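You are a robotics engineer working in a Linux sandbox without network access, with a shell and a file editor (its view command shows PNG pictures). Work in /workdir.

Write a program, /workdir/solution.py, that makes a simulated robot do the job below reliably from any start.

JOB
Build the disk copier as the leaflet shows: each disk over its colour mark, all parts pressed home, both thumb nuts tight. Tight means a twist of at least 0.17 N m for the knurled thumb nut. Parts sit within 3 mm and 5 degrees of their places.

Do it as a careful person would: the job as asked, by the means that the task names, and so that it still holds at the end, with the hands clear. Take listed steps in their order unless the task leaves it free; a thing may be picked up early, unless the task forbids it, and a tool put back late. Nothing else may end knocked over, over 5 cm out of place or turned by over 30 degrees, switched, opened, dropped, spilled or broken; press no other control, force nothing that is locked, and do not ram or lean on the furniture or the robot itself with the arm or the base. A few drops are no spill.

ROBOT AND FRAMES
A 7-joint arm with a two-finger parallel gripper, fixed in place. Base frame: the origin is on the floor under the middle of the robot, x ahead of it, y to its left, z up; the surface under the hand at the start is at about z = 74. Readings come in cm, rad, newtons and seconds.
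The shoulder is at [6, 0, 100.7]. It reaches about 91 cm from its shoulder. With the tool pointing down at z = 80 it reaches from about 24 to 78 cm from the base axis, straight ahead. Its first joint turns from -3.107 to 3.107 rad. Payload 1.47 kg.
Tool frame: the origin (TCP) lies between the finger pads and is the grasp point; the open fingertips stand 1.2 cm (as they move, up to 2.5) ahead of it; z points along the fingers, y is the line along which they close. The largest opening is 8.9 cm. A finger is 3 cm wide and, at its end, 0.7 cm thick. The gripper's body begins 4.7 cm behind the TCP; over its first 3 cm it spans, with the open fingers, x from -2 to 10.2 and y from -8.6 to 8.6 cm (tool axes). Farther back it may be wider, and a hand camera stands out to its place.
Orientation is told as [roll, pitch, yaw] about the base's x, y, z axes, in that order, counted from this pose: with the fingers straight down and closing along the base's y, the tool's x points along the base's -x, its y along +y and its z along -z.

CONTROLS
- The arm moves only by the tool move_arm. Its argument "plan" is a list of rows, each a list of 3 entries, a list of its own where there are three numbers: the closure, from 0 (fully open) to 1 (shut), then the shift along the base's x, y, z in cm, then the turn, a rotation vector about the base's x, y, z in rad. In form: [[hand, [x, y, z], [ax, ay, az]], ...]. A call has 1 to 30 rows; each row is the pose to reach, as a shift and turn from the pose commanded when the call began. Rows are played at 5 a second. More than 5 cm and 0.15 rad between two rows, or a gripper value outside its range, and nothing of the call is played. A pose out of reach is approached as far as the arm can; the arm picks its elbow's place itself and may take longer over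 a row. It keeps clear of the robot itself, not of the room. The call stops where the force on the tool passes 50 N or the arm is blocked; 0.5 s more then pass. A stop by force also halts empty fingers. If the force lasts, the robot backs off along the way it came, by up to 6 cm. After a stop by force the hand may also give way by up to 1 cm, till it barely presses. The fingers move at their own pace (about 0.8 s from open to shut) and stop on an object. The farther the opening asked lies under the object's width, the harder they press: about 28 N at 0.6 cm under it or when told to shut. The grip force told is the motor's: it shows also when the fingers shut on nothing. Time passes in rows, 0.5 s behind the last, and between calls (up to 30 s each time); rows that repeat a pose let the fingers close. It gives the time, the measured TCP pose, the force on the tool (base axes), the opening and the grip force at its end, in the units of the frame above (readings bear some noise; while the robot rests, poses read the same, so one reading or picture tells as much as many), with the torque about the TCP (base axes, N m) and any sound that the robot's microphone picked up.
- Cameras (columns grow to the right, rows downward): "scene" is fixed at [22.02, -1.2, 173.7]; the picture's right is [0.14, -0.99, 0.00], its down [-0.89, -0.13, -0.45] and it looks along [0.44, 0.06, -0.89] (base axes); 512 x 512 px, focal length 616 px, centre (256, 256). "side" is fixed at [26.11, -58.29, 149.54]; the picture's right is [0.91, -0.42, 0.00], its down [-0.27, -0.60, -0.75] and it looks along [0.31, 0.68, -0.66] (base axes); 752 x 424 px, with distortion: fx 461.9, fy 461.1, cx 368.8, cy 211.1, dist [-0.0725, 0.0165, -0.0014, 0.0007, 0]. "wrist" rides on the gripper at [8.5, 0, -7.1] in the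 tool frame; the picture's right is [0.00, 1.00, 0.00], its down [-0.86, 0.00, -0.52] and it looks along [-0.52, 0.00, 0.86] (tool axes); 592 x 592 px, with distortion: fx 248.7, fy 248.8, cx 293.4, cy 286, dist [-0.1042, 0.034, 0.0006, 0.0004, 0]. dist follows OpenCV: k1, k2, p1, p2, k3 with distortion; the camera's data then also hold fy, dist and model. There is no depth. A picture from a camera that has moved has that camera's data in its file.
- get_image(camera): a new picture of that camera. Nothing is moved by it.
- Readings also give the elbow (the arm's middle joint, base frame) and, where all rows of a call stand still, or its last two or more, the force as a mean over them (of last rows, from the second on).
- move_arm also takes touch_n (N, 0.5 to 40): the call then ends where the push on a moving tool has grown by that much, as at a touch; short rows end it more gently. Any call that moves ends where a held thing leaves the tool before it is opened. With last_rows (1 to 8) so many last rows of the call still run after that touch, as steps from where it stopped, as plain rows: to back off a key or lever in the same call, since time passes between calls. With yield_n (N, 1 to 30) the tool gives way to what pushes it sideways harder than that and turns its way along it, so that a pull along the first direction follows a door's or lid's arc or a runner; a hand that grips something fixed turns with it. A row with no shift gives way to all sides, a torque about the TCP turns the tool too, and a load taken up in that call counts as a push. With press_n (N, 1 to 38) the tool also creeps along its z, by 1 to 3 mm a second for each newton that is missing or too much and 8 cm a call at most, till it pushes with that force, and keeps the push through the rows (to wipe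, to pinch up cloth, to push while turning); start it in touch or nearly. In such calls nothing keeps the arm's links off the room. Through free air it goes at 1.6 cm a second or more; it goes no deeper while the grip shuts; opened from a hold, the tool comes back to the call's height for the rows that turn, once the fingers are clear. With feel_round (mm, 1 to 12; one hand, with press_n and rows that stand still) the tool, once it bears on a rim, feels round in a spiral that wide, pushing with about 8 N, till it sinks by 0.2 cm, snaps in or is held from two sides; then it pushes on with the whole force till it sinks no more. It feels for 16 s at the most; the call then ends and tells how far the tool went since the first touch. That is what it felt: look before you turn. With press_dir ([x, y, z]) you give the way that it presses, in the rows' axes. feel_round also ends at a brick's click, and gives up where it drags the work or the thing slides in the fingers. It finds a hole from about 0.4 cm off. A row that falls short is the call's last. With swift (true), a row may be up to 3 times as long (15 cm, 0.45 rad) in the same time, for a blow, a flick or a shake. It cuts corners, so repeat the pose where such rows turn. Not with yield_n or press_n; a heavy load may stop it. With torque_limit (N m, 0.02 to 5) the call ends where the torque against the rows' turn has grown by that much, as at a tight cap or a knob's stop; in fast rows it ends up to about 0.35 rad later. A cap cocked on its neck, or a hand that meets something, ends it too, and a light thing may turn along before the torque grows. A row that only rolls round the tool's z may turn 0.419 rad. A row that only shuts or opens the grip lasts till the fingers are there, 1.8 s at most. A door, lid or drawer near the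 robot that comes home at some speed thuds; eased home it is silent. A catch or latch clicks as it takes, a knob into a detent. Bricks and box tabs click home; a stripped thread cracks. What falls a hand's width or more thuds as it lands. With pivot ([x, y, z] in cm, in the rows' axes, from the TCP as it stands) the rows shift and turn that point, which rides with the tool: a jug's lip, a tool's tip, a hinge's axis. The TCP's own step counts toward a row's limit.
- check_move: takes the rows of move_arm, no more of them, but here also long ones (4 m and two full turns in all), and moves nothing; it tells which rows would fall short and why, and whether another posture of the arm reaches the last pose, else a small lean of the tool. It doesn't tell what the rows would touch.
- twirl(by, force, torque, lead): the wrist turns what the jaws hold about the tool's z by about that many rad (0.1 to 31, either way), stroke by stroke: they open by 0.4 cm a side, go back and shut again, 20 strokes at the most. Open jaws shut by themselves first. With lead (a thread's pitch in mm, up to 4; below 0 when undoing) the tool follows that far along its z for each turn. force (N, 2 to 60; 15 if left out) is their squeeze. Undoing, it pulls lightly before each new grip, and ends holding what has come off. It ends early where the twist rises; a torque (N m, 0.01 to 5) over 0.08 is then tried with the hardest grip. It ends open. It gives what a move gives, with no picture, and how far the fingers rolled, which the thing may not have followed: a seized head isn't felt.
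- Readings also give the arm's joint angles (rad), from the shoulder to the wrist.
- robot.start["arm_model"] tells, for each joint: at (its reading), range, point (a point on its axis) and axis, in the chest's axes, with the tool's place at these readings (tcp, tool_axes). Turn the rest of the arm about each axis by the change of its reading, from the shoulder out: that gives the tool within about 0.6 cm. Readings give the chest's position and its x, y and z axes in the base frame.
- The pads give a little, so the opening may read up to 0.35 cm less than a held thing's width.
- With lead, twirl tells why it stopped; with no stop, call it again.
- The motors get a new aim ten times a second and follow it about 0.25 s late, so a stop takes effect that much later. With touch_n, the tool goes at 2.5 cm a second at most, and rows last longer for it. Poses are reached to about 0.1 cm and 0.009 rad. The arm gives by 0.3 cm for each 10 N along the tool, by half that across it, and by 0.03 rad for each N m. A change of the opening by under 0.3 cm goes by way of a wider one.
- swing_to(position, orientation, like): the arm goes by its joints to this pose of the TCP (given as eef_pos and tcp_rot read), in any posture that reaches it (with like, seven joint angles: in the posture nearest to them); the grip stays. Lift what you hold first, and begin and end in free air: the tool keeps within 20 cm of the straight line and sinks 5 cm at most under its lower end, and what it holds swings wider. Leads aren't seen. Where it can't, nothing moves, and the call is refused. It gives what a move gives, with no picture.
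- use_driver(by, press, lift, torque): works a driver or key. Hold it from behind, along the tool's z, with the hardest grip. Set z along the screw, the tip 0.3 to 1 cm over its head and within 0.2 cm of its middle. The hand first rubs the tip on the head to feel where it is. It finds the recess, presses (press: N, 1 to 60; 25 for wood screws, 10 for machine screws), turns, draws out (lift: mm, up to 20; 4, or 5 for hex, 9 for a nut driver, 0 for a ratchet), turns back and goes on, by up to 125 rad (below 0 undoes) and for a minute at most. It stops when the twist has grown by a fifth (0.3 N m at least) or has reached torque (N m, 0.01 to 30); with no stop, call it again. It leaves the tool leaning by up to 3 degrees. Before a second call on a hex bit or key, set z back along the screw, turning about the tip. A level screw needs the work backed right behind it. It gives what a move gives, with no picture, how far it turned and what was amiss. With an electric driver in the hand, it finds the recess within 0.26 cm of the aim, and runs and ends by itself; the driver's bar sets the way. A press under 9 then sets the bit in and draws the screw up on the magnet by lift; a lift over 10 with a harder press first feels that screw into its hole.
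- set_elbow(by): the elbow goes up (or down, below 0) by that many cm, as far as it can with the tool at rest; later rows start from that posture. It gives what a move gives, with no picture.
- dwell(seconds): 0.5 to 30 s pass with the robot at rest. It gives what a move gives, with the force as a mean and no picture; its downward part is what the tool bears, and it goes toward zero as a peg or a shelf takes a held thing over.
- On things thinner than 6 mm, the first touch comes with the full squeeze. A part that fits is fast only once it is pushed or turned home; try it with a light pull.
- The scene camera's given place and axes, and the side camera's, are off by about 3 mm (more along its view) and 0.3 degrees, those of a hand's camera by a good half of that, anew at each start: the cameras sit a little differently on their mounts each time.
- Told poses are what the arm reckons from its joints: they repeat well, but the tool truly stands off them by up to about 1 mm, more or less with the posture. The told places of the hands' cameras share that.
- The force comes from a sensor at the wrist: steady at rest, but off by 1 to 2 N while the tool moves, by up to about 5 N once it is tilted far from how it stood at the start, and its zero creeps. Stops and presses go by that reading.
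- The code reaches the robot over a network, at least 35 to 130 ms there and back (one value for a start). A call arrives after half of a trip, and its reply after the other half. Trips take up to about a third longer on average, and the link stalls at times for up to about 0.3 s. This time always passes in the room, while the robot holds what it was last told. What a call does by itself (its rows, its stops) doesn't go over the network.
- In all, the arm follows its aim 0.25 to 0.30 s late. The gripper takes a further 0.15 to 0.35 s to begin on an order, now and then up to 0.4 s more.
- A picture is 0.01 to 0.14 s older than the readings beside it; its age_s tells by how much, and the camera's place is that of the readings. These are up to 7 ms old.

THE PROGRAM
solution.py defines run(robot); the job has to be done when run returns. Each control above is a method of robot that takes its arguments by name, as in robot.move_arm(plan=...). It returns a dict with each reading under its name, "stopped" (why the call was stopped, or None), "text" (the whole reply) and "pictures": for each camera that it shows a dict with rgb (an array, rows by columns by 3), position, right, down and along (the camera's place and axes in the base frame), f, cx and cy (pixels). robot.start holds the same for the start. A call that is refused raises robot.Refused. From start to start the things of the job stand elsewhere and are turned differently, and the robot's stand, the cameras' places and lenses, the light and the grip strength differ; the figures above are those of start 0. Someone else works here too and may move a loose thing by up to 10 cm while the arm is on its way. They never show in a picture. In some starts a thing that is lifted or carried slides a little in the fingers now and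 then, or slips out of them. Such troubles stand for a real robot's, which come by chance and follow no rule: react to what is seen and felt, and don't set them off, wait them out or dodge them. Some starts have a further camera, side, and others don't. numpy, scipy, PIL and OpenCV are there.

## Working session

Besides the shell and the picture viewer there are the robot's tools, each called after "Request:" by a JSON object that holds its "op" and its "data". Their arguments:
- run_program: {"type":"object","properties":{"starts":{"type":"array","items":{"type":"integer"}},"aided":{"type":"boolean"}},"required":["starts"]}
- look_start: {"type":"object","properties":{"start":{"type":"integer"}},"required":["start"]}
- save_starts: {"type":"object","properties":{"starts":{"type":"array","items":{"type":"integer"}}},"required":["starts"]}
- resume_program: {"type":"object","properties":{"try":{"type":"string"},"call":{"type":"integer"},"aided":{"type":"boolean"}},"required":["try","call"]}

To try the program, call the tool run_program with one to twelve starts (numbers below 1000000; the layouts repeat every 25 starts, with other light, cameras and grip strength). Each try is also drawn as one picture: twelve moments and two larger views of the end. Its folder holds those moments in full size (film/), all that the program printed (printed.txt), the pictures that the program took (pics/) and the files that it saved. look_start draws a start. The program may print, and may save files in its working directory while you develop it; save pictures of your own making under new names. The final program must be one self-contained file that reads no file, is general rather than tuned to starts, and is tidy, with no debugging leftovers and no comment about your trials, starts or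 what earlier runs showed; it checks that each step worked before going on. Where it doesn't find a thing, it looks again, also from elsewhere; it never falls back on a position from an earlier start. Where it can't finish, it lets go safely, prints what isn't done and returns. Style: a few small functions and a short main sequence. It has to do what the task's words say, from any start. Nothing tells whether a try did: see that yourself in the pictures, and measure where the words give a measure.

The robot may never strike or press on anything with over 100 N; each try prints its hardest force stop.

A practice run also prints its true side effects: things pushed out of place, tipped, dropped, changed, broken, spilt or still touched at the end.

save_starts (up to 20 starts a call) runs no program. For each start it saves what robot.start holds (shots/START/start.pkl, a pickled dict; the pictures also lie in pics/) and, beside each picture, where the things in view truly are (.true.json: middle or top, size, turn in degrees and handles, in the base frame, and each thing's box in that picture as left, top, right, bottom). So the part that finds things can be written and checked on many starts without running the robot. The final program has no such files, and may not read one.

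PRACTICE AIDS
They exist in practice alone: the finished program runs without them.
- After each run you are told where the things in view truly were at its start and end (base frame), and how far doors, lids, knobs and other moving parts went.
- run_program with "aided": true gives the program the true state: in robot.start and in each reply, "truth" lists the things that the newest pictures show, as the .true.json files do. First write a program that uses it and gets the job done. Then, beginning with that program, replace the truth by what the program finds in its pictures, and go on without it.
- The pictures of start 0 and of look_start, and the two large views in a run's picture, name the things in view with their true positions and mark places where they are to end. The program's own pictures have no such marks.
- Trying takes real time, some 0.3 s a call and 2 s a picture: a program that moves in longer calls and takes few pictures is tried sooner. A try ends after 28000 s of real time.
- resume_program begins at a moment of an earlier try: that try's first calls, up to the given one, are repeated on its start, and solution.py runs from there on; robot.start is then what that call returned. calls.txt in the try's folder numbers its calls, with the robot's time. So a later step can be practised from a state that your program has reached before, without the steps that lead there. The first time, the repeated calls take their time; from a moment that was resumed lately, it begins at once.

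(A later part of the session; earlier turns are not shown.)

```bash
cd /workdir && cat src/10_geometry* src/20_parts*
```

```text
"""Builds the disk copier: finds the parts, fits them in the leaflet's order, tightens the nuts.

Lengths are in cm, angles in rad. A pose is a 4 x 4 matrix; a part's frame has its origin in the
middle of its underside and the axes of the copier's base when the part is fitted.
"""
import itertools
from collections import namedtuple

import cv2
import numpy as np
from scipy import ndimage, optimize
from scipy.spatial.transform import Rotation

PI = np.pi
X, Y, Z = np.eye(3)
DOWN = np.diag([-1.0, 1.0, -1.0, 1.0])
RANDOM = np.random.default_rng(0)
BOX_EDGES = [(i, i | bit) for i in range(8) for bit in (1, 2, 4) if not i & bit]


class Trouble(Exception):
    """A step did not work."""


# ---------------------------------------------------------------- geometry

def shift(*offset):
    pose = np.eye(4)
    pose[:3, 3] = np.hstack(offset)
    return pose


def turn(vector):
    pose = np.eye(4)
    pose[:3, :3] = Rotation.from_rotvec(vector).as_matrix()
    return pose


def flat(x, y, z, yaw):
    return shift(x, y, z) @ turn(yaw * Z)


def frame(origin, axes):
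    pose = shift(origin)
    u, _, vt = np.linalg.svd(np.transpose(axes))
    pose[:3, :3] = u @ vt
    return pose


def inverse(pose):
    return np.linalg.inv(pose)


def apply(pose, points):
    return np.asarray(points) @ pose[:3, :3].T + pose[:3, 3]


def unit(vectors):
    return vectors / (np.linalg.norm(vectors, axis=-1, keepdims=True) + 1e-12)


def rotation_between(a, b):
    return Rotation.from_matrix(b[..., :3, :3] @ np.swapaxes(a[..., :3, :3], -1, -2)).as_rotvec()


def step_between(a, b):
    """The shift and the turn that lead from one pose to another."""
    return np.r_[(b - a)[:3, 3], rotation_between(a, b)]


def nearly(a, b, distance, angle):
    return (np.linalg.norm((a - b)[..., :3, 3], axis=-1) < distance) & (np.linalg.norm(rotation_between(a, b), axis=-1) < angle)


def heading(vector):
    return np.arctan2(vector[..., 1], vector[..., 0])


def wrap(angle):
    return (angle + PI) % (2 * PI) - PI


class Boxes(namedtuple("Boxes", "poses halves")):
    """A solid made of boxes."""

    def at(self, pose):
        return Boxes(pose @ self.poses, self.halves)

    def corners(self):
        signs = np.array(list(itertools.product((-1, 1), repeat=3)))
        local = signs * self.halves[:, None]
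        return (local @ self.poses[:, :3, :3].swapaxes(1, 2) + self.poses[:, None, :3, 3]).reshape(-1, 3)


def union(solids):
    solids = list(solids)
    return Boxes(np.concatenate([s.poses for s in solids]), np.concatenate([s.halves for s in solids]))


def box(x, y, z):
    """The box that spans three ranges; a single number stands for the range from minus it to it."""
    spans = np.array([(-r, r) if np.isscalar(r) else sorted(r) for r in (x, y, z)], float)
    return Boxes(shift(spans.mean(1))[None], np.diff(spans).T / 2)


def cylinder(radius, z, x=0.0, y=0.0):
    slat = box(radius * np.cos(PI / 8), radius * np.sin(PI / 8), z)
    return union(slat.at(flat(x, y, 0, k * PI / 4)) for k in range(4))


def span(solid):
    heights = solid.corners()[:, 2]
    return heights.min(), heights.max()


def distances(points, solid):
    """How far each point is from each of a solid's boxes."""
    axes = solid.poses[:, :3, :3]
    local = (points @ np.hstack(axes)).reshape(*points.shape[:-1], len(axes), 3) - np.einsum("oi,oij->oj", solid.poses[:, :3, 3], axes)
    return np.linalg.norm(np.maximum(abs(local) - solid.halves, 0), axis=-1)


def gap(poses, halves, others, reach=1.5):
    """For each of n placings of a solid, given as (n, m, 4, 4) poses, its distance from others."""
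    n, m, o = np.nonzero(distances(poses[..., :3, 3], others) < np.linalg.norm(halves, axis=1)[:, None] + reach)
    a, b = poses[n, m, :3, :3].swapaxes(1, 2), others.poses[o, :3, :3].swapaxes(1, 2)
    axes = np.concatenate([a, b, unit(np.cross(a[:, :, None], b[:, None]).reshape(-1, 9, 3) + 1e-6 * a[:, :1])], axis=1)
    apart = (abs(axes @ (poses[n, m] - others.poses[o])[:, :3, 3:]) - abs(axes @ a.swapaxes(1, 2)) @ halves[m, :, None]
             - abs(axes @ b.swapaxes(1, 2)) @ others.halves[o, :, None])
    result = np.full(len(poses), reach)
    np.minimum.at(result, n, apart[..., 0].max(axis=1, initial=-99))
    return result


def ray_hits(origins, steps, solids, shrink=0.0):
    """The share of each step at which it enters the first of the solids; inf where it meets none."""
    axes = solids.poses[:, :3, :3]
    start = np.einsum("...oi,oij->...oj", np.asarray(origins)[..., None, :] - solids.poses[:, :3, 3], axes)
    step = np.einsum("...i,oij->...oj", steps, axes) + 1e-12
    halves = np.maximum(solids.halves - shrink, 0)
    near, far = (-np.sign(step) * halves - start) / step, (np.sign(step) * halves - start) / step
    enter, leave = near.max(-1), far.min(-1)
    return np.where((enter < leave) & (enter > 0), enter, np.inf).min(-1)


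def outline(solid):
    """The edges of a solid's boxes, as pairs of points."""
    edges = solid.corners().reshape(-1, 8, 3)[:, BOX_EDGES].reshape(-1, 2, 3)
    edges = np.unique(edges.round(4), axis=0)
    return edges[np.linalg.norm(edges[:, 1] - edges[:, 0], axis=1) > 1e-3]


def ring(radius, x, y, z, count=12):
    angles = np.linspace(0, 2 * PI, count + 1)
    radius = radius / np.cos(PI / count)
    points = np.c_[x + radius * np.cos(angles), y + radius * np.sin(angles), np.full(count + 1, z)]
    return np.stack([points[:-1], points[1:]], axis=1)


# ---------------------------------------------------------------- the kit

# solid: what it fills; edges: what shows of it; grips: solids with the axis to pinch them along;
# alike: the turns that leave it the same; marks: eight points on its top that lack its colour, and eight that have it.
Shape = namedtuple("Shape", "solid edges colour grips alike marks", defaults=((), (np.eye(4),), np.zeros((0, 3))))
HALF_TURNS = [turn(k * PI * Z) for k in range(2)]
QUARTER_TURNS = [turn(k * PI / 2 * Z) for k in range(4)]
ATTITUDES = [turn(k * PI / 2 * axis) for k, axis in ((0, X), (1, X), (-1, X), (1, Y), (-1, Y), (2, X))]
DISK_COLOURS = ("red", "orange", "yellow", "green", "blue", "white")
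NUTS = ("left nut", "right nut")
LOOSE = ("fan", "power module", "heat sink", *NUTS)
LEAFLETS = ("first leaflet", "second leaflet", "third leaflet")
DISK_X = -5.02 + 1.7 * np.arange(6)
POST_X, POST_TOP, STUD_TOP = 12.0, 14.7, 15.9
TABLE, BOARD, SLAB, RESTS = 74.0, 2.48, 1.8, 1.2
WIDEST = 8.9
PITCH = 0.08

# Where each part ends on the base, in the leaflet's order; mouth is the height at which it enters.
Seat = namedtuple("Seat", "x y z yaw mouth snaps", defaults=(False,))
SEATS = {
    "power module": Seat(9.8, -2.8, 2.7, 0, 3.1, True), "heat sink": Seat(9.8, 2.8, 2.7, 0, 3.1, True),
    "outer memory": Seat(7.5, 0, 2.7, 0, 3.2, True), "inner memory": Seat(5.6, 0, 2.7, 0, 3.2, True),
    "fan": Seat(-7.43, 0, 2.5, 0, 3.7),
    "boot stick": Seat(-11.35, -3.41, 2.7, 0, 3.3, True), "dust filter": Seat(-9.82, 0, 2.5, 0, 3.85),
    "back wall": Seat(-0.77, 3.72, 1.1, 0, 2.5), "front wall": Seat(-0.77, -3.72, 1.1, PI, 2.5),
    **{f"{colour} disk": Seat(x, 0, 3.12, 0, 9.9, True) for colour, x in zip(DISK_COLOURS, DISK_X)},
    "top bar": Seat(0, 0, POST_TOP, 0, STUD_TOP),
    "left nut": Seat(-POST_X, 0, POST_TOP + 0.6, 0, STUD_TOP),
    "right nut": Seat(POST_X, 0, POST_TOP + 0.6, 0, STUD_TOP),
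}


def edges_of(*solids):
    return np.concatenate([outline(solid) for solid in solids])


def patch(x, y, z, half_x, half_y):
    return box((x - half_x, x + half_x), (y - half_y, y + half_y), (z, z))


def face_ring(radius, x, z):
    return ring(radius, 0, z, x, 16)[..., [2, 0, 1]]


def base_shape():
    rims = [(9.8, 2.8, 3.09, 1.48, 1.49), (9.8, -2.8, 3.07, 1.4, 1.79), (7.5, 0, 3.16, 0.37, 3.69),
            (5.6, 0, 3.16, 0.37, 3.69), (-7.52, 0, 3.65, 0.97, 3.31), (-9.9, 0, 3.83, 0.485, 3.41),
            (-11.47, -3.44, 3.29, 0.46, 0.9)]
    marks = [patch(x, -4.68, BOARD, 0.5, 0.37) for x in DISK_X]
    tongues = [patch(x, -0.7, 3.045, 0.11, 1.51) for x in DISK_X]
    slots = [patch(-0.78, y, BOARD, 5.25, 0.22) for y in (-3.77, 3.77)]
    body = box(12.91, 4.95, (0, BOARD - 0.03))
    sockets = [box((x - a, x + a), (y - b, y + b), (0, z)) for x, y, z, a, b in rims]
    posts = [cylinder(r, (0, z), x) for x in (-POST_X, POST_X) for r, z in ((0.63, POST_TOP), (0.27, STUD_TOP))]
    rings = [ring(r, x, 0, z) for x in (-POST_X, POST_X) for r, z in ((0.6, POST_TOP), (0.15, STUD_TOP))]
    edges = edges_of(body, *marks, *tongues, *slots, *(patch(*rim) for rim in rims))
    return Shape(union([body, *sockets, *posts]), np.concatenate([edges, *rings]), "dark")


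def block_shape(x, y, z, colour, alike, prints=()):
    body = box(x / 2, y / 2, z)
    grips = [(body, axis) for axis in range(3) if 2 * body.halves[0, axis] < WIDEST - 1]
    return Shape(body, np.concatenate([outline(body), *prints]), colour, grips, alike)


def tabbed_shape(thick, wide, high, tab, top, colour, alike, prints):
    """A plate with a tab on its upper edge."""
    body, lug = box(thick / 2, wide / 2, (0, high)), box(thick / 2, tab, (high, top))
    path = [(-wide / 2, 0), (-wide / 2, high), (tab[0], high), (tab[0], top), (tab[1], top), (tab[1], high),
            (wide / 2, high), (wide / 2, 0)]
    a, b = (np.c_[np.full(8, side * thick / 2), path] for side in (-1, 1))
    edges = [np.stack(pair, axis=1) for pair in ((a, b), (a, np.roll(a, 1, 0)), (b, np.roll(b, 1, 0)))]
    both = union([body, lug])
    return Shape(both, np.concatenate(edges + prints), colour, [(body, 1), (lug, 1), (both, 0)], alike)


def disk_shape(colour):
    panels = [box((x, x), 3.09, (0.3, 9.3)) for x in (-0.47, 0.47)] + [box((0.47, 0.47), 2.6, (2.55, 8.46))]
    return tabbed_shape(0.94, 7.0, 10.0, (-2.86, -0.56), 11.47, colour, [np.eye(4)], [edges_of(*panels)])


def power_shape():
    caps = [ring(0.39, 0, y, 1.8, 8) for y in (-0.7, 0.7)]
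    marks = np.concatenate([ring(r, 0, y, 1.8, 4)[:, 0] for r in (0.1, 0.47) for y in (-0.7, 0.7)])
    return block_shape(2.2, 3.0, (0, 1.8), "black", HALF_TURNS, caps)._replace(marks=marks)


def sink_shape():
    rows = (-0.78, -0.26, 0.26, 0.78)
    slits = union(box((1.2, 1.2), (y - 0.08, y + 0.08), (0.4, 2.0)) for y in rows)
    sides = [outline(slits.at(quarter)) for quarter in QUARTER_TURNS]
    tops = [outline(patch(0, y, 2.0, 1.2, 0.08).at(quarter)) for y in rows for quarter in QUARTER_TURNS[:2]]
    return block_shape(2.4, 2.4, (0, 2.0), "gold", QUARTER_TURNS, sides + tops)


def memory_shape():
    card = box(0.06, 3.4, (0, 3.0))
    chips = [box(0.14, (y - 0.66, y + 0.66), (0.9, 2.78)) for y in (-2.47, -0.83, 0.83, 2.47)]
    contacts = [box(0.07, y, (0, 0.5)) for y in ((-3.25, 0.85), (1.05, 3.25))]
    body = box(0.15, 3.4, (0, 3.0))
    return Shape(union([card, *chips]), edges_of(card, *chips, *contacts), "black", [(body, 1), (body, 0)])


def stick_shape():
    shape = block_shape(0.78, 1.64, (1.14, 4.46), "purple", [np.eye(4)])
    return shape._replace(solid=union([shape.solid, box(0.22, 0.6, (0, 1.14))]))


def wall_shape():
    plate = box(5.2, 0.2, (0, 8.8))
    ribs = [box((max(x - 0.3, -5.2), min(x + 0.3, 5.2)), (-0.6, -0.2), (1.6, 8.25)) for x in np.arange(-3, 4) * 1.7]
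    return Shape(union([plate, *ribs]), edges_of(plate, *ribs), "grey", [(box(5.2, (-0.6, 0.2), (0, 8.8)), 1)])


def nut_shape():
    rings = [ring(r, 0, 0, z, count) for z in (0, 1.2) for r, count in ((1.2, 16), (0.26, 6))]
    return Shape(cylinder(1.2, (0, 1.2)), np.concatenate(rings), "gold", [(box(0.4, 1.2, (0, 1.2)), 1)],
                 [turn(k * PI / 6 * Z) for k in range(6)], np.concatenate([ring(r, 0, 0, 1.2, 8)[:, 0] for r in (0.08, 0.7)]))


def slab_shape(*prints):
    body = box(7.34, 13.45, (0, SLAB))
    return Shape(body, edges_of(body, *prints), "beige")


def leaflet_shape():
    sheet = box(21, (0, 0.3), (0, 29.7)).at(turn(-0.51 * X))
    return Shape(sheet, outline(sheet), "paper")


SHAPES = {
    **dict.fromkeys(LEAFLETS, leaflet_shape()),
    "battery": Shape(box(11.4, 3.1, (0, 3.1)), None, "dark"),
    "cell holder": Shape(union([box(1.85, 4.25, (0, 1.4)), box(1.0, 3.4, (1.4, 2.5))]), None, "pink"),
    "bar rests": Shape(union(box((x - 0.6, x + 0.6), 3, (-RESTS, 0)) for x in (-7.75, 7.75)), None, "beige"),
    "base": base_shape(),
    "rack": slab_shape(),
    "tray": slab_shape(patch(-4.5, 7.0, SLAB, 0.79, 3.07)),
    "power module": power_shape(),
    "heat sink": sink_shape(),
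    "outer memory": memory_shape(), "inner memory": memory_shape(),
    "fan": block_shape(1.5, 6.0, (0, 6.0), "black", HALF_TURNS,
                       [face_ring(r, side * x, 3.0) for r, x in ((2.77, 0.75), (1.05, 0.75)) for side in (-1, 1)]),
    "boot stick": stick_shape(),
    "dust filter": tabbed_shape(0.46, 6.16, 6.18, (-1.06, 1.06), 7.78, "white", HALF_TURNS,
                                [face_ring(2.67, x, 3.0) for x in (-0.23, 0.23)]),
    "back wall": wall_shape(), "front wall": wall_shape(),
    **{f"{colour} disk": disk_shape(colour) for colour in DISK_COLOURS},
    "top bar": block_shape(26.2, 4.78, (0, 0.6), "dark", HALF_TURNS,
                           [ring(0.33, x, 0, 0.6, 8) for x in (-POST_X, POST_X)]),
    "left nut": nut_shape(), "right nut": nut_shape(),
}

MARKS = np.array([[(x + k, -4.68, BOARD) for k in (-0.2, 0, 0.2)] for x in DISK_X])      # the base's colour marks
RACK_FRONT = box(7.34, (-13.45, 5.5), (0, SLAB))      # what the disks leave in sight of the rack

# The slots of the rack and the tray, in their frames.
FAN_SLOT = flat(-4.5, 7.0, 0.4, 0)
DISK_SLOTS = [flat(x, 9.0, 0.4, 0) for x in 2.4 * (np.arange(6) - 2.5)]
SLOTS = {
    "back wall": ("rack", flat(0, 0.5, 0.4, 0)), "front wall": ("rack", flat(0, -5.0, 0.4, 0)),
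    "dust filter": ("rack", flat(0, -11.0, 0.4, PI / 2)), "boot stick": ("tray", flat(-5.0, -9.5, 1.0, 0)),
    "inner memory": ("tray", flat(0.5, 7.0, 0.8, 0)), "outer memory": ("tray", flat(4.5, 7.0, 0.8, 0)),
}


LENS = frame([8.5, 0, -7.05], [Y, [-0.856, 0, -0.517], [-0.517, 0, 0.856]])      # the camera in the tool frame


def fingertip(opening):
    """How far the fingertips stand ahead of the TCP."""
    return np.sqrt(5.14 ** 2 - (opening / 2 - 1) ** 2) - 2.59


def hand_solid(inner, outer=None):
    """The gripper and its camera in the tool frame, for all openings from inner to outer."""
    outer = inner if outer is None else outer
    tip, a, b = max(fingertip(inner), fingertip(outer)), inner / 2, outer / 2
    finger = union([box(1.5, (a, b + 0.7), (tip - 4.7, tip)), box(0.85, (a, b + 1.3), (tip - 4.7, tip - 0.95)),
                    box(1.4, (a, b + 1.7), (-5, tip - 3.9)), box(1.4, (a, b + 3.3), (-6, tip - 5.0)),
                    box(1.4, (a, 5.1 + 0.41 * outer), (-9, tip - 6.0))])
    body = [box((-2.1, 3.0), 5.2, (-7.7, -4.7)), box((-2.6, 3.2), 5.2, (-10, -7.7)), box((-3.1, 3.5), 5.0, (-12.5, -10)),
            box(3.75, 4.7, (-29, -12.5)), box((-5.7, -3), 1.55, (-11.4, -8.15)),
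            box((7.0, 10.8), 1.5, (-10.4, -6.4)), box((3, 8), 0.6, (-12.8, -9))]
    return union([finger, finger.at(turn(PI * Z)), *body])
```

```bash
cd /workdir && cat src/40_arm* src/50_plan*
```

```text
# ---------------------------------------------------------------- the arm

class Linkage:
    """The arm's kinematics, for many postures at once."""

    def __init__(self, start):
        model, chest = start["arm_model"], frame(start["chest position"], start["chest axes"])
        self.zero, self.limits = np.array(model["at"]), np.array(model["range"])
        self.points, self.axes = apply(chest, model["point"]), unit(np.array(model["axis"]) @ chest[:3, :3].T)
        self.tool = chest @ frame(model["tcp"], model["tool_axes"])
        pitch = self.axes[5]
        fore, wrist = (frame(self.points[5], [np.cross(pitch, along), pitch, along]) for along in self.axes[[4, 6]])
        self.links = union([box(5, 8, (-18, 5)).at(fore), box(8, 12, (-40, -14)).at(fore),
                            box((-12.2, 4.5), 5, (-6, 8)).at(wrist)])
        self.carriers = [4, 4, 5]

    def motions(self, joints):
        """How each link has moved since the start."""
        turns = Rotation.from_rotvec(((joints - self.zero)[..., None] * self.axes).reshape(-1, 3))
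        steps = np.tile(np.eye(4), (len(joints), 7, 1, 1))
        steps[..., :3, :3] = turns.as_matrix().reshape(-1, 7, 3, 3)
        steps[..., :3, 3] = self.points - np.einsum("njab,jb->nja", steps[..., :3, :3], self.points)
        for j in range(1, 7):
            steps[:, j] = steps[:, j - 1] @ steps[:, j]
        return steps

    def tools(self, joints):
        return self.motions(joints)[:, -1] @ self.tool

    def link_poses(self, joints):
        return self.motions(joints)[:, self.carriers] @ self.links.poses

    def solve(self, poses):
        """Postures with the elbow up for the tool's poses, and their margin to the limits (below 0: none)."""
        joints = np.tile([0, 0.5, 0, 1.4, 0, 1.2, 0.0], (len(poses), 1))
        joints[:, 0] = heading(poses[:, :3, 3] - 25 * poses[:, :3, 2] - self.points[0])
        joints[:, 6] = joints[:, 0] - heading(poses[:, :3, 0])
        for _ in range(10):
            motions = self.motions(joints)
            tools = motions[:, -1] @ self.tool
            axes = np.einsum("njab,jb->nja", motions[..., :3, :3], self.axes)
            points = np.einsum("njab,jb->nja", motions[..., :3, :3], self.points) + motions[..., :3, 3]
            slopes = np.concatenate([np.cross(axes, tools[:, None, :3, 3] - points) / 30, axes], axis=2)
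            slopes[:, 2] = 0
            error = np.c_[(poses - tools)[:, :3, 3] / 30, rotation_between(tools, poses)]
            step = slopes @ np.linalg.solve(slopes.swapaxes(1, 2) @ slopes + 1e-3 * np.eye(6), error[..., None])
            joints += np.clip(step[..., 0], -0.5, 0.5)
            joints[:, 3] = np.maximum(joints[:, 3], 0.55)
        joints[:, 6] = wrap(joints[:, 6])
        margins = np.c_[joints - self.limits[:, 0], self.limits[:, 1] - joints,
                        joints[:, 3] - 0.62, joints[:, 5] - 0.15, 1.9 - abs(joints[:, 4])]
        return joints, np.where(np.linalg.norm(error, axis=1) < 0.003, margins.min(1), -1)


def line(start, end, step=4.5):
    """The poses on the straight way from one pose to another."""
    way = step_between(start, end)
    count = int(max(np.linalg.norm(way[:3]) / step, np.linalg.norm(way[3:]) / 0.14)) + 1
    return np.array([twist(start[:3, 3], way * k / count) @ start for k in range(1, count + 1)])


def must(stopped):
    if stopped:
        raise Trouble(f"the arm was stopped: {stopped}")


class Arm:
    """The robot's controls, in terms of tool poses; aim is the pose last commanded."""

    def __init__(self, robot):
        self.robot, self.linkage = robot, Linkage(robot.start)
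        self.closure, self.mount, self.snaps = 0.0, np.eye(4), 0
        self.read(robot.start)
        self.aim, self.sure = self.pose, False

    def call(self, control, **arguments):
        try:
            return getattr(self.robot, control)(**arguments)
        except self.robot.Refused as refusal:
            raise Trouble(f"the robot refused: {refusal}") from refusal

    def read(self, reply):
        self.reply, self.joints, self.opening = reply, np.array(reply["joint angles"]), reply["opening"]
        self.pose = shift(reply["eef_pos"]) @ turn(Rotation.from_euler("xyz", reply["tcp_rot"]).as_rotvec()) @ DOWN
        self.snaps += "heard: snap" in reply["text"]
        return reply["stopped"]

    def follow(self, poses, **options):
        """Goes through the poses and comes to rest; tells why it stopped, if it did."""
        poses = [*poses, poses[-1], poses[-1]]
        for first in range(0, len(poses), 30):
            rows = poses[first:first + 30]
            plan = [[self.closure, *step_between(self.aim, row).reshape(2, 3).tolist()] for row in rows]
            stopped = self.read(self.call("move_arm", plan=plan, **options))
            if stopped:
                way = unit(step_between(self.aim, rows[-1]))
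                reached = twist(self.aim[:3, 3], way * (way @ step_between(self.aim, self.pose))) @ self.aim
                self.aim, self.sure = self.pose if "the measured one" in stopped else reached, False
                if "left the tool" in stopped:
                    raise Trouble("it slipped out of the fingers")
                return stopped
            self.aim = rows[-1]
        return None

    def move(self, pose, step=4.5, **options):
        return self.follow(line(self.aim, pose, step), **options)

    def rise(self, height, step=4.5, **options):
        return self.move(shift(0, 0, height) @ self.aim, step, **options)

    def twirl(self, angle, **options):
        stopped = self.read(self.call("twirl", by=angle, **options))
        self.aim, self.sure, self.closure = self.pose, False, 1 - self.opening / WIDEST
        return stopped

    def open(self, width):
        self.closure = float(np.clip(1 - width / WIDEST, 0, 1))
        self.follow([self.aim])

    def settle(self):
        """In free air: takes up the exact aim and the planned posture, by steps so small that the tool stays put."""
        planned = self.linkage.solve(self.aim[None])[0][0]
        angles = Rotation.from_matrix((self.aim @ DOWN)[:3, :3]).as_euler("xyz")
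        for _ in range(4):
            off = abs(planned - self.joints).max()
            if self.sure and off < 0.15:
                return
            like = self.joints + (planned - self.joints) * 0.3 / max(off, 0.3)
            try:
                reply = self.robot.swing_to(position=self.aim[:3, 3].tolist(), orientation=angles.tolist(), like=like.tolist())
            except self.robot.Refused:
                return
            if self.read(reply):
                self.aim, self.sure = self.pose, False
                must(reply["stopped"])
            self.sure = True

    def look(self):
        """A picture of the hand's camera."""
        hand = hand_solid(self.opening)
        picture = self.call("get_image", camera="wrist")["pictures"]["wrist"]
        return View(picture, Boxes(hand.poses[:-2], hand.halves[:-2]).at(self.pose)).correct(self.mount)


# ---------------------------------------------------------------- planning

REACH_IN, LET_GO = 0.8, 0.5      # how much wider than a part the fingers open to take it and to leave it


class Bench:
    """What is known of the things on the table; holders tells what each part stands in, slots where it came from."""

    def __init__(self):
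        self.poses, self.holders, self.slots, self.seats = {}, {}, {}, dict(SEATS)

    def solids(self, *without):
        things = [SHAPES[name].solid.at(pose) for name, pose in self.poses.items() if name not in without]
        return union([box(150, 150, (TABLE - 5, TABLE)), *things])

    def middle(self):
        """The frame on the table halfway from the rack to the tray."""
        rack, tray = self.poses["rack"], self.poses["tray"]
        return flat(*(rack + tray)[:2, 3] / 2, TABLE, heading((tray - rack)[:3, 3]))

    def seat(self, name):
        return self.poses["base"] @ flat(*self.seats[name][:4])

    def home(self, name):
        holder, slot = self.slots[name]
        return self.poses[holder] @ slot, holder

    def fitted(self, name):
        return self.holders.get(name) == "base"

    def put(self, name, pose, holder=None):
        self.poses[name], self.holders[name] = pose, holder

    def forget(self, *names):
        for name in names:
            self.poses.pop(name, None)
            self.holders.pop(name, None)

    def neighbours(self, name, reach):
        """The loose parts within reach of a part, nearest first."""
        solid = SHAPES[name].solid.at(self.poses[name])
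        gaps = {other: distances(SHAPES[other].solid.at(self.poses[other]).corners(), solid).min()
                for other in LOOSE if other != name and not self.fitted(other)}
        return sorted((other for other in gaps if gaps[other] < reach), key=gaps.get)

    def correct(self, name, pose):
        """Moves a thing together with all that stands in it."""
        change = pose @ inverse(self.poses[name])
        for other in self.poses:
            if name in (other, self.holders.get(other)):
                self.poses[other] = change @ self.poses[other]


def pinches(solid, axis, weight):
    """Ways to pinch a solid along an axis: its width, the tool's poses, and how poor a hold each one is."""
    low, high = solid.corners().min(0), solid.corners().max(0)
    half, closing = (high - low) / 2, np.eye(3)[axis]
    pad = np.array([(u, 0, -v) for u in np.arange(-1.35, 1.5, 0.3) for v in np.arange(0.1, 4.0, 0.2)])
    tips = []
    for angle in np.arange(48) * PI / 24:
        along = turn(angle * closing)[:3, :3] @ (X if axis == 2 else Z)
        side = np.cross(closing, along)
        deep, wide = abs(along) @ half, abs(side) @ half
        depths = [d for d in (0.6, 0.8, 1.0, 1.25, 1.5, 1.8, 2.2, 2.6, 3.1, 3.7, 4.4, 5.2) if d < 2 * deep + 0.3]
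        offsets = [s * k for s in (0.25, 0.5, 0.8, 1.1, 1.5, 2, 2.6, 3.4) if s < wide + 0.9 for k in (-1, 1)]
        pose = frame((low + high) / 2 - deep * along, [side, closing, along])
        tips += [pose @ shift(offset, 0, depth) for offset in [0] + offsets for depth in depths]
    tips = np.array(tips)
    touching = (distances(pad @ tips[:, :3, :3].swapaxes(1, 2) + tips[:, None, :3, 3], solid) == 0).any(-1)
    tips, touching = tips[touching.sum(1) > 3], touching[touching.sum(1) > 3]
    shares = touching / touching.sum(1, keepdims=True)
    middles = shares @ pad
    spread = np.sqrt(shares @ (pad ** 2).sum(1) - (middles ** 2).sum(1))
    lever = np.linalg.norm((np.einsum("nij,nj->ni", tips[:, :3, :3], middles) + tips[:, :3, 3] - weight)[:, :2], axis=1)
    depth = (touching * -pad[:, 2]).max(1) + (touching * (pad[:, 2] + 9)).max(1) - 8.8
    edge_on = half[axis] < 0.5
    hold = (0.8 + 0.7 * lever) / spread + 2 / depth + 0.4 * middles[:, 0] ** 2 + 1.5 * edge_on
    tools = tips @ shift(0, 0, -fingertip(2 * half[axis]))
    return 2 * half[axis], np.concatenate([tools @ flip for flip in HALF_TURNS]), np.tile(hold, 2)


def lean_cost(tools):
    lean = np.arccos(np.clip(-tools[..., 2, 2], -1, 1))
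    level = np.arcsin(np.clip(abs(tools[..., 2, 1]), 0, 1))
    return np.where((lean < 1.2) & (level < 0.9), lean + 2 * lean ** 2 + 3 * level, np.inf)


def tightness(linkage, tools, hand, rise, obstacles):
    """How cramped the arm is at each of the tool's poses and above them; inf where it cannot be there."""
    joints, margin = linkage.solve(tools)
    margin = np.minimum(margin, linkage.solve(shift(0, 0, rise) @ tools)[1])
    costs, able = np.full(len(tools), np.inf), margin > 0.04
    room = np.minimum(gap(tools[able, None] @ hand.poses, hand.halves, obstacles),
                      gap(linkage.link_poses(joints[able]), linkage.links.halves, obstacles) - 0.5)
    eyes, tips = (tools[able] @ LENS)[:, :3, 3], (tools[able] @ shift(3 * Z))[:, :3, 3]
    hidden = ray_hits(eyes + 2 * Z, tips - eyes, obstacles, -0.4) < 0.8
    cramp = 5 * np.maximum(0.3 - margin[able], 0) + 8 * np.maximum(0.55 - room, 0) ** 2 + hidden
    costs[able] = np.where(room > 0.08, cramp, np.inf)
    for height in (4, 8, 12):
        able = np.flatnonzero(costs < np.inf)
        costs[able[gap(shift(0, 0, height) @ tools[able, None] @ hand.poses, hand.halves, obstacles, 0.1) < 0.08]] = np.inf
    return costs


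def grasps_of(name):
    shape = SHAPES[name]
    grasps = [pinches(solid, axis, middle_of(shape)) for solid, axis in shape.grips]
    if name in NUTS:
        return [(width, np.concatenate([k @ tools for k in shape.alike]), np.tile(hold, len(shape.alike)))
                for width, tools, hold in grasps]
    return grasps


def turning_grasps():
    """The grasps in which a nut lies on the tool's axis."""
    tools = np.array([flat(0, 0, 0.2 + fingertip(2.4), k * PI / 12) @ DOWN for k in range(24)])
    return [(2.4, tools, np.zeros(24))]


Plan = namedtuple("Plan", "cost tool width goal")      # tool: its pose in the part's frame; goal: a number


def plan_carry(linkage, bench, name, grasps, goals, drawbacks, rise):
    """The best grasp with which a part can be taken from where it is to one of the goals."""
    shape, now, obstacles = SHAPES[name], bench.poses[name], bench.solids(name)
    best = Plan(np.inf, None, 0, None)
    for width, tools, hold in grasps:
        taking, leaving = hand_solid(width, width + REACH_IN), hand_solid(width, width + LET_GO)
        snug = hand_solid(width + 0.1)
        hold = hold + lean_cost(now @ tools)
        tools, hold = tools[hold < best.cost], hold[hold < best.cost]
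        pairs = hold[:, None] + lean_cost(goals @ tools[:, None]) + drawbacks
        order, pick = np.argsort(pairs, axis=None), np.full(len(tools), np.nan)
        for first in range(0, len(order), 150):
            batch = order[first:first + 150]
            if pairs.flat[batch[0]] >= best.cost:
                break
            grasp, goal = np.divmod(batch, len(goals))
            new = np.unique(grasp[np.isnan(pick[grasp])])
            if len(new):
                fits = gap(tools[new, None] @ snug.poses, snug.halves, shape.solid) > 0
                pick[new] = np.where(fits, tightness(linkage, now @ tools[new], taking, 4, obstacles), np.inf)
            costs = pairs.flat[batch] + pick[grasp]
            hopeful = costs < best.cost
            if hopeful.any():
                costs[hopeful] += tightness(linkage, goals[goal[hopeful]] @ tools[grasp[hopeful]], leaving, rise, obstacles)
                k = costs.argmin()
                if costs[k] < best.cost:
                    best = Plan(costs[k], tools[grasp[k]], width, goal[k])
    return best


def free_spots(bench, name, shoulder):
    """A few points with much room round them, on the tray and on the table between it and the rack."""
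    spots = np.r_[apply(bench.middle(), list(itertools.product(range(-16, 17, 2), range(-16, 5, 2), [0]))),
                  apply(bench.poses["tray"], list(itertools.product((-3, 0, 3), range(-9, 1, 3), [SLAB])))]
    things = bench.solids(name)
    higher = things.corners()[:, 2].reshape(-1, 8).max(1) > spots[:, 2:] + 0.2
    room = np.where(higher, distances(spots + 0.5 * Z, things), np.inf).min(1)
    merit = np.minimum(room, 10) - 0.1 * abs(np.linalg.norm((spots - shoulder)[:, :2], axis=1) - 52)
    chosen = []
    for spot in spots[np.argsort(-merit)][np.sort(-merit) < -2.5]:
        if all(np.linalg.norm(spot - other) > 7 for other in chosen):
            chosen.append(spot)
    return chosen[:6]


def righting_costs(linkage, bench, name, poses):
    """How cramped the arm would be on taking a part, lying at each of the poses, so as to stand it up."""
    if poses[0, 2, 2] > 0.9:
        return 0
    tools = [flat(*apply(pose, middle_of(SHAPES[name])), heading(pose[:3, 2] + 0.01 * pose[:3, 0]))
             @ turn(0.9 * Y) @ shift(3.5 * Z) @ DOWN @ flip for pose in poses for flip in HALF_TURNS]
    return tightness(linkage, np.array(tools), hand_solid(3, 4), 4, bench.solids(name)).reshape(-1, 2).min(1)


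def raised(linkage, pose, level):
    """The pose lifted to a level, and drawn in as far as it takes to reach it there."""
    inward = unit((linkage.points[0] - pose[:3, 3]) * (1, 1, 0))
    poses = np.array([shift(k * inward + max(level - pose[2, 3], 0) * Z) @ pose for k in range(0, 30, 2)])
    return poses[np.argmax(linkage.solve(poses)[1] > 0.02)]


def plan_way(linkage, start, end, carried, obstacles):
    """Poses that lead the tool, with the solid that it carries, clear of the obstacles to the end."""
    best, lowest = None, min(start[2, 3], end[2, 3])
    for level in lowest + np.arange(0, 45, 4):
        a, b = raised(linkage, start, level), raised(linkage, end, level)
        ends, margins = linkage.solve(np.array([a, b]))
        if margins.min() < -0.9:
            continue
        for count in range(1, 150):
            joints = np.linspace(*ends, count + 1)
            swing = linkage.tools(joints)
            if (np.linalg.norm(np.diff(swing[:, :3, 3], axis=0), axis=1).max() < 4.5
                    and np.linalg.norm(rotation_between(swing[:-1], swing[1:]), axis=1).max() < 0.14):
                break
        up, down = line(start, a), line(b, end)
        sides = np.concatenate([up, down])
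        room = min(gap(swing[:, None] @ carried.poses, carried.halves, obstacles, 3).min(),
                   gap(linkage.link_poses(joints), linkage.links.halves, obstacles, 3).min(),
                   3 + 20 * gap(sides[:, None] @ carried.poses, carried.halves, obstacles).min())
        if best is None or room > best[0]:
            best = room, np.concatenate([up, swing[1:-1], [b], down])
        if room > 2.9:
            break
    if best is None or best[0] < 0.5:
        raise Trouble("there is no clear way for the arm")
    return best[1]
```

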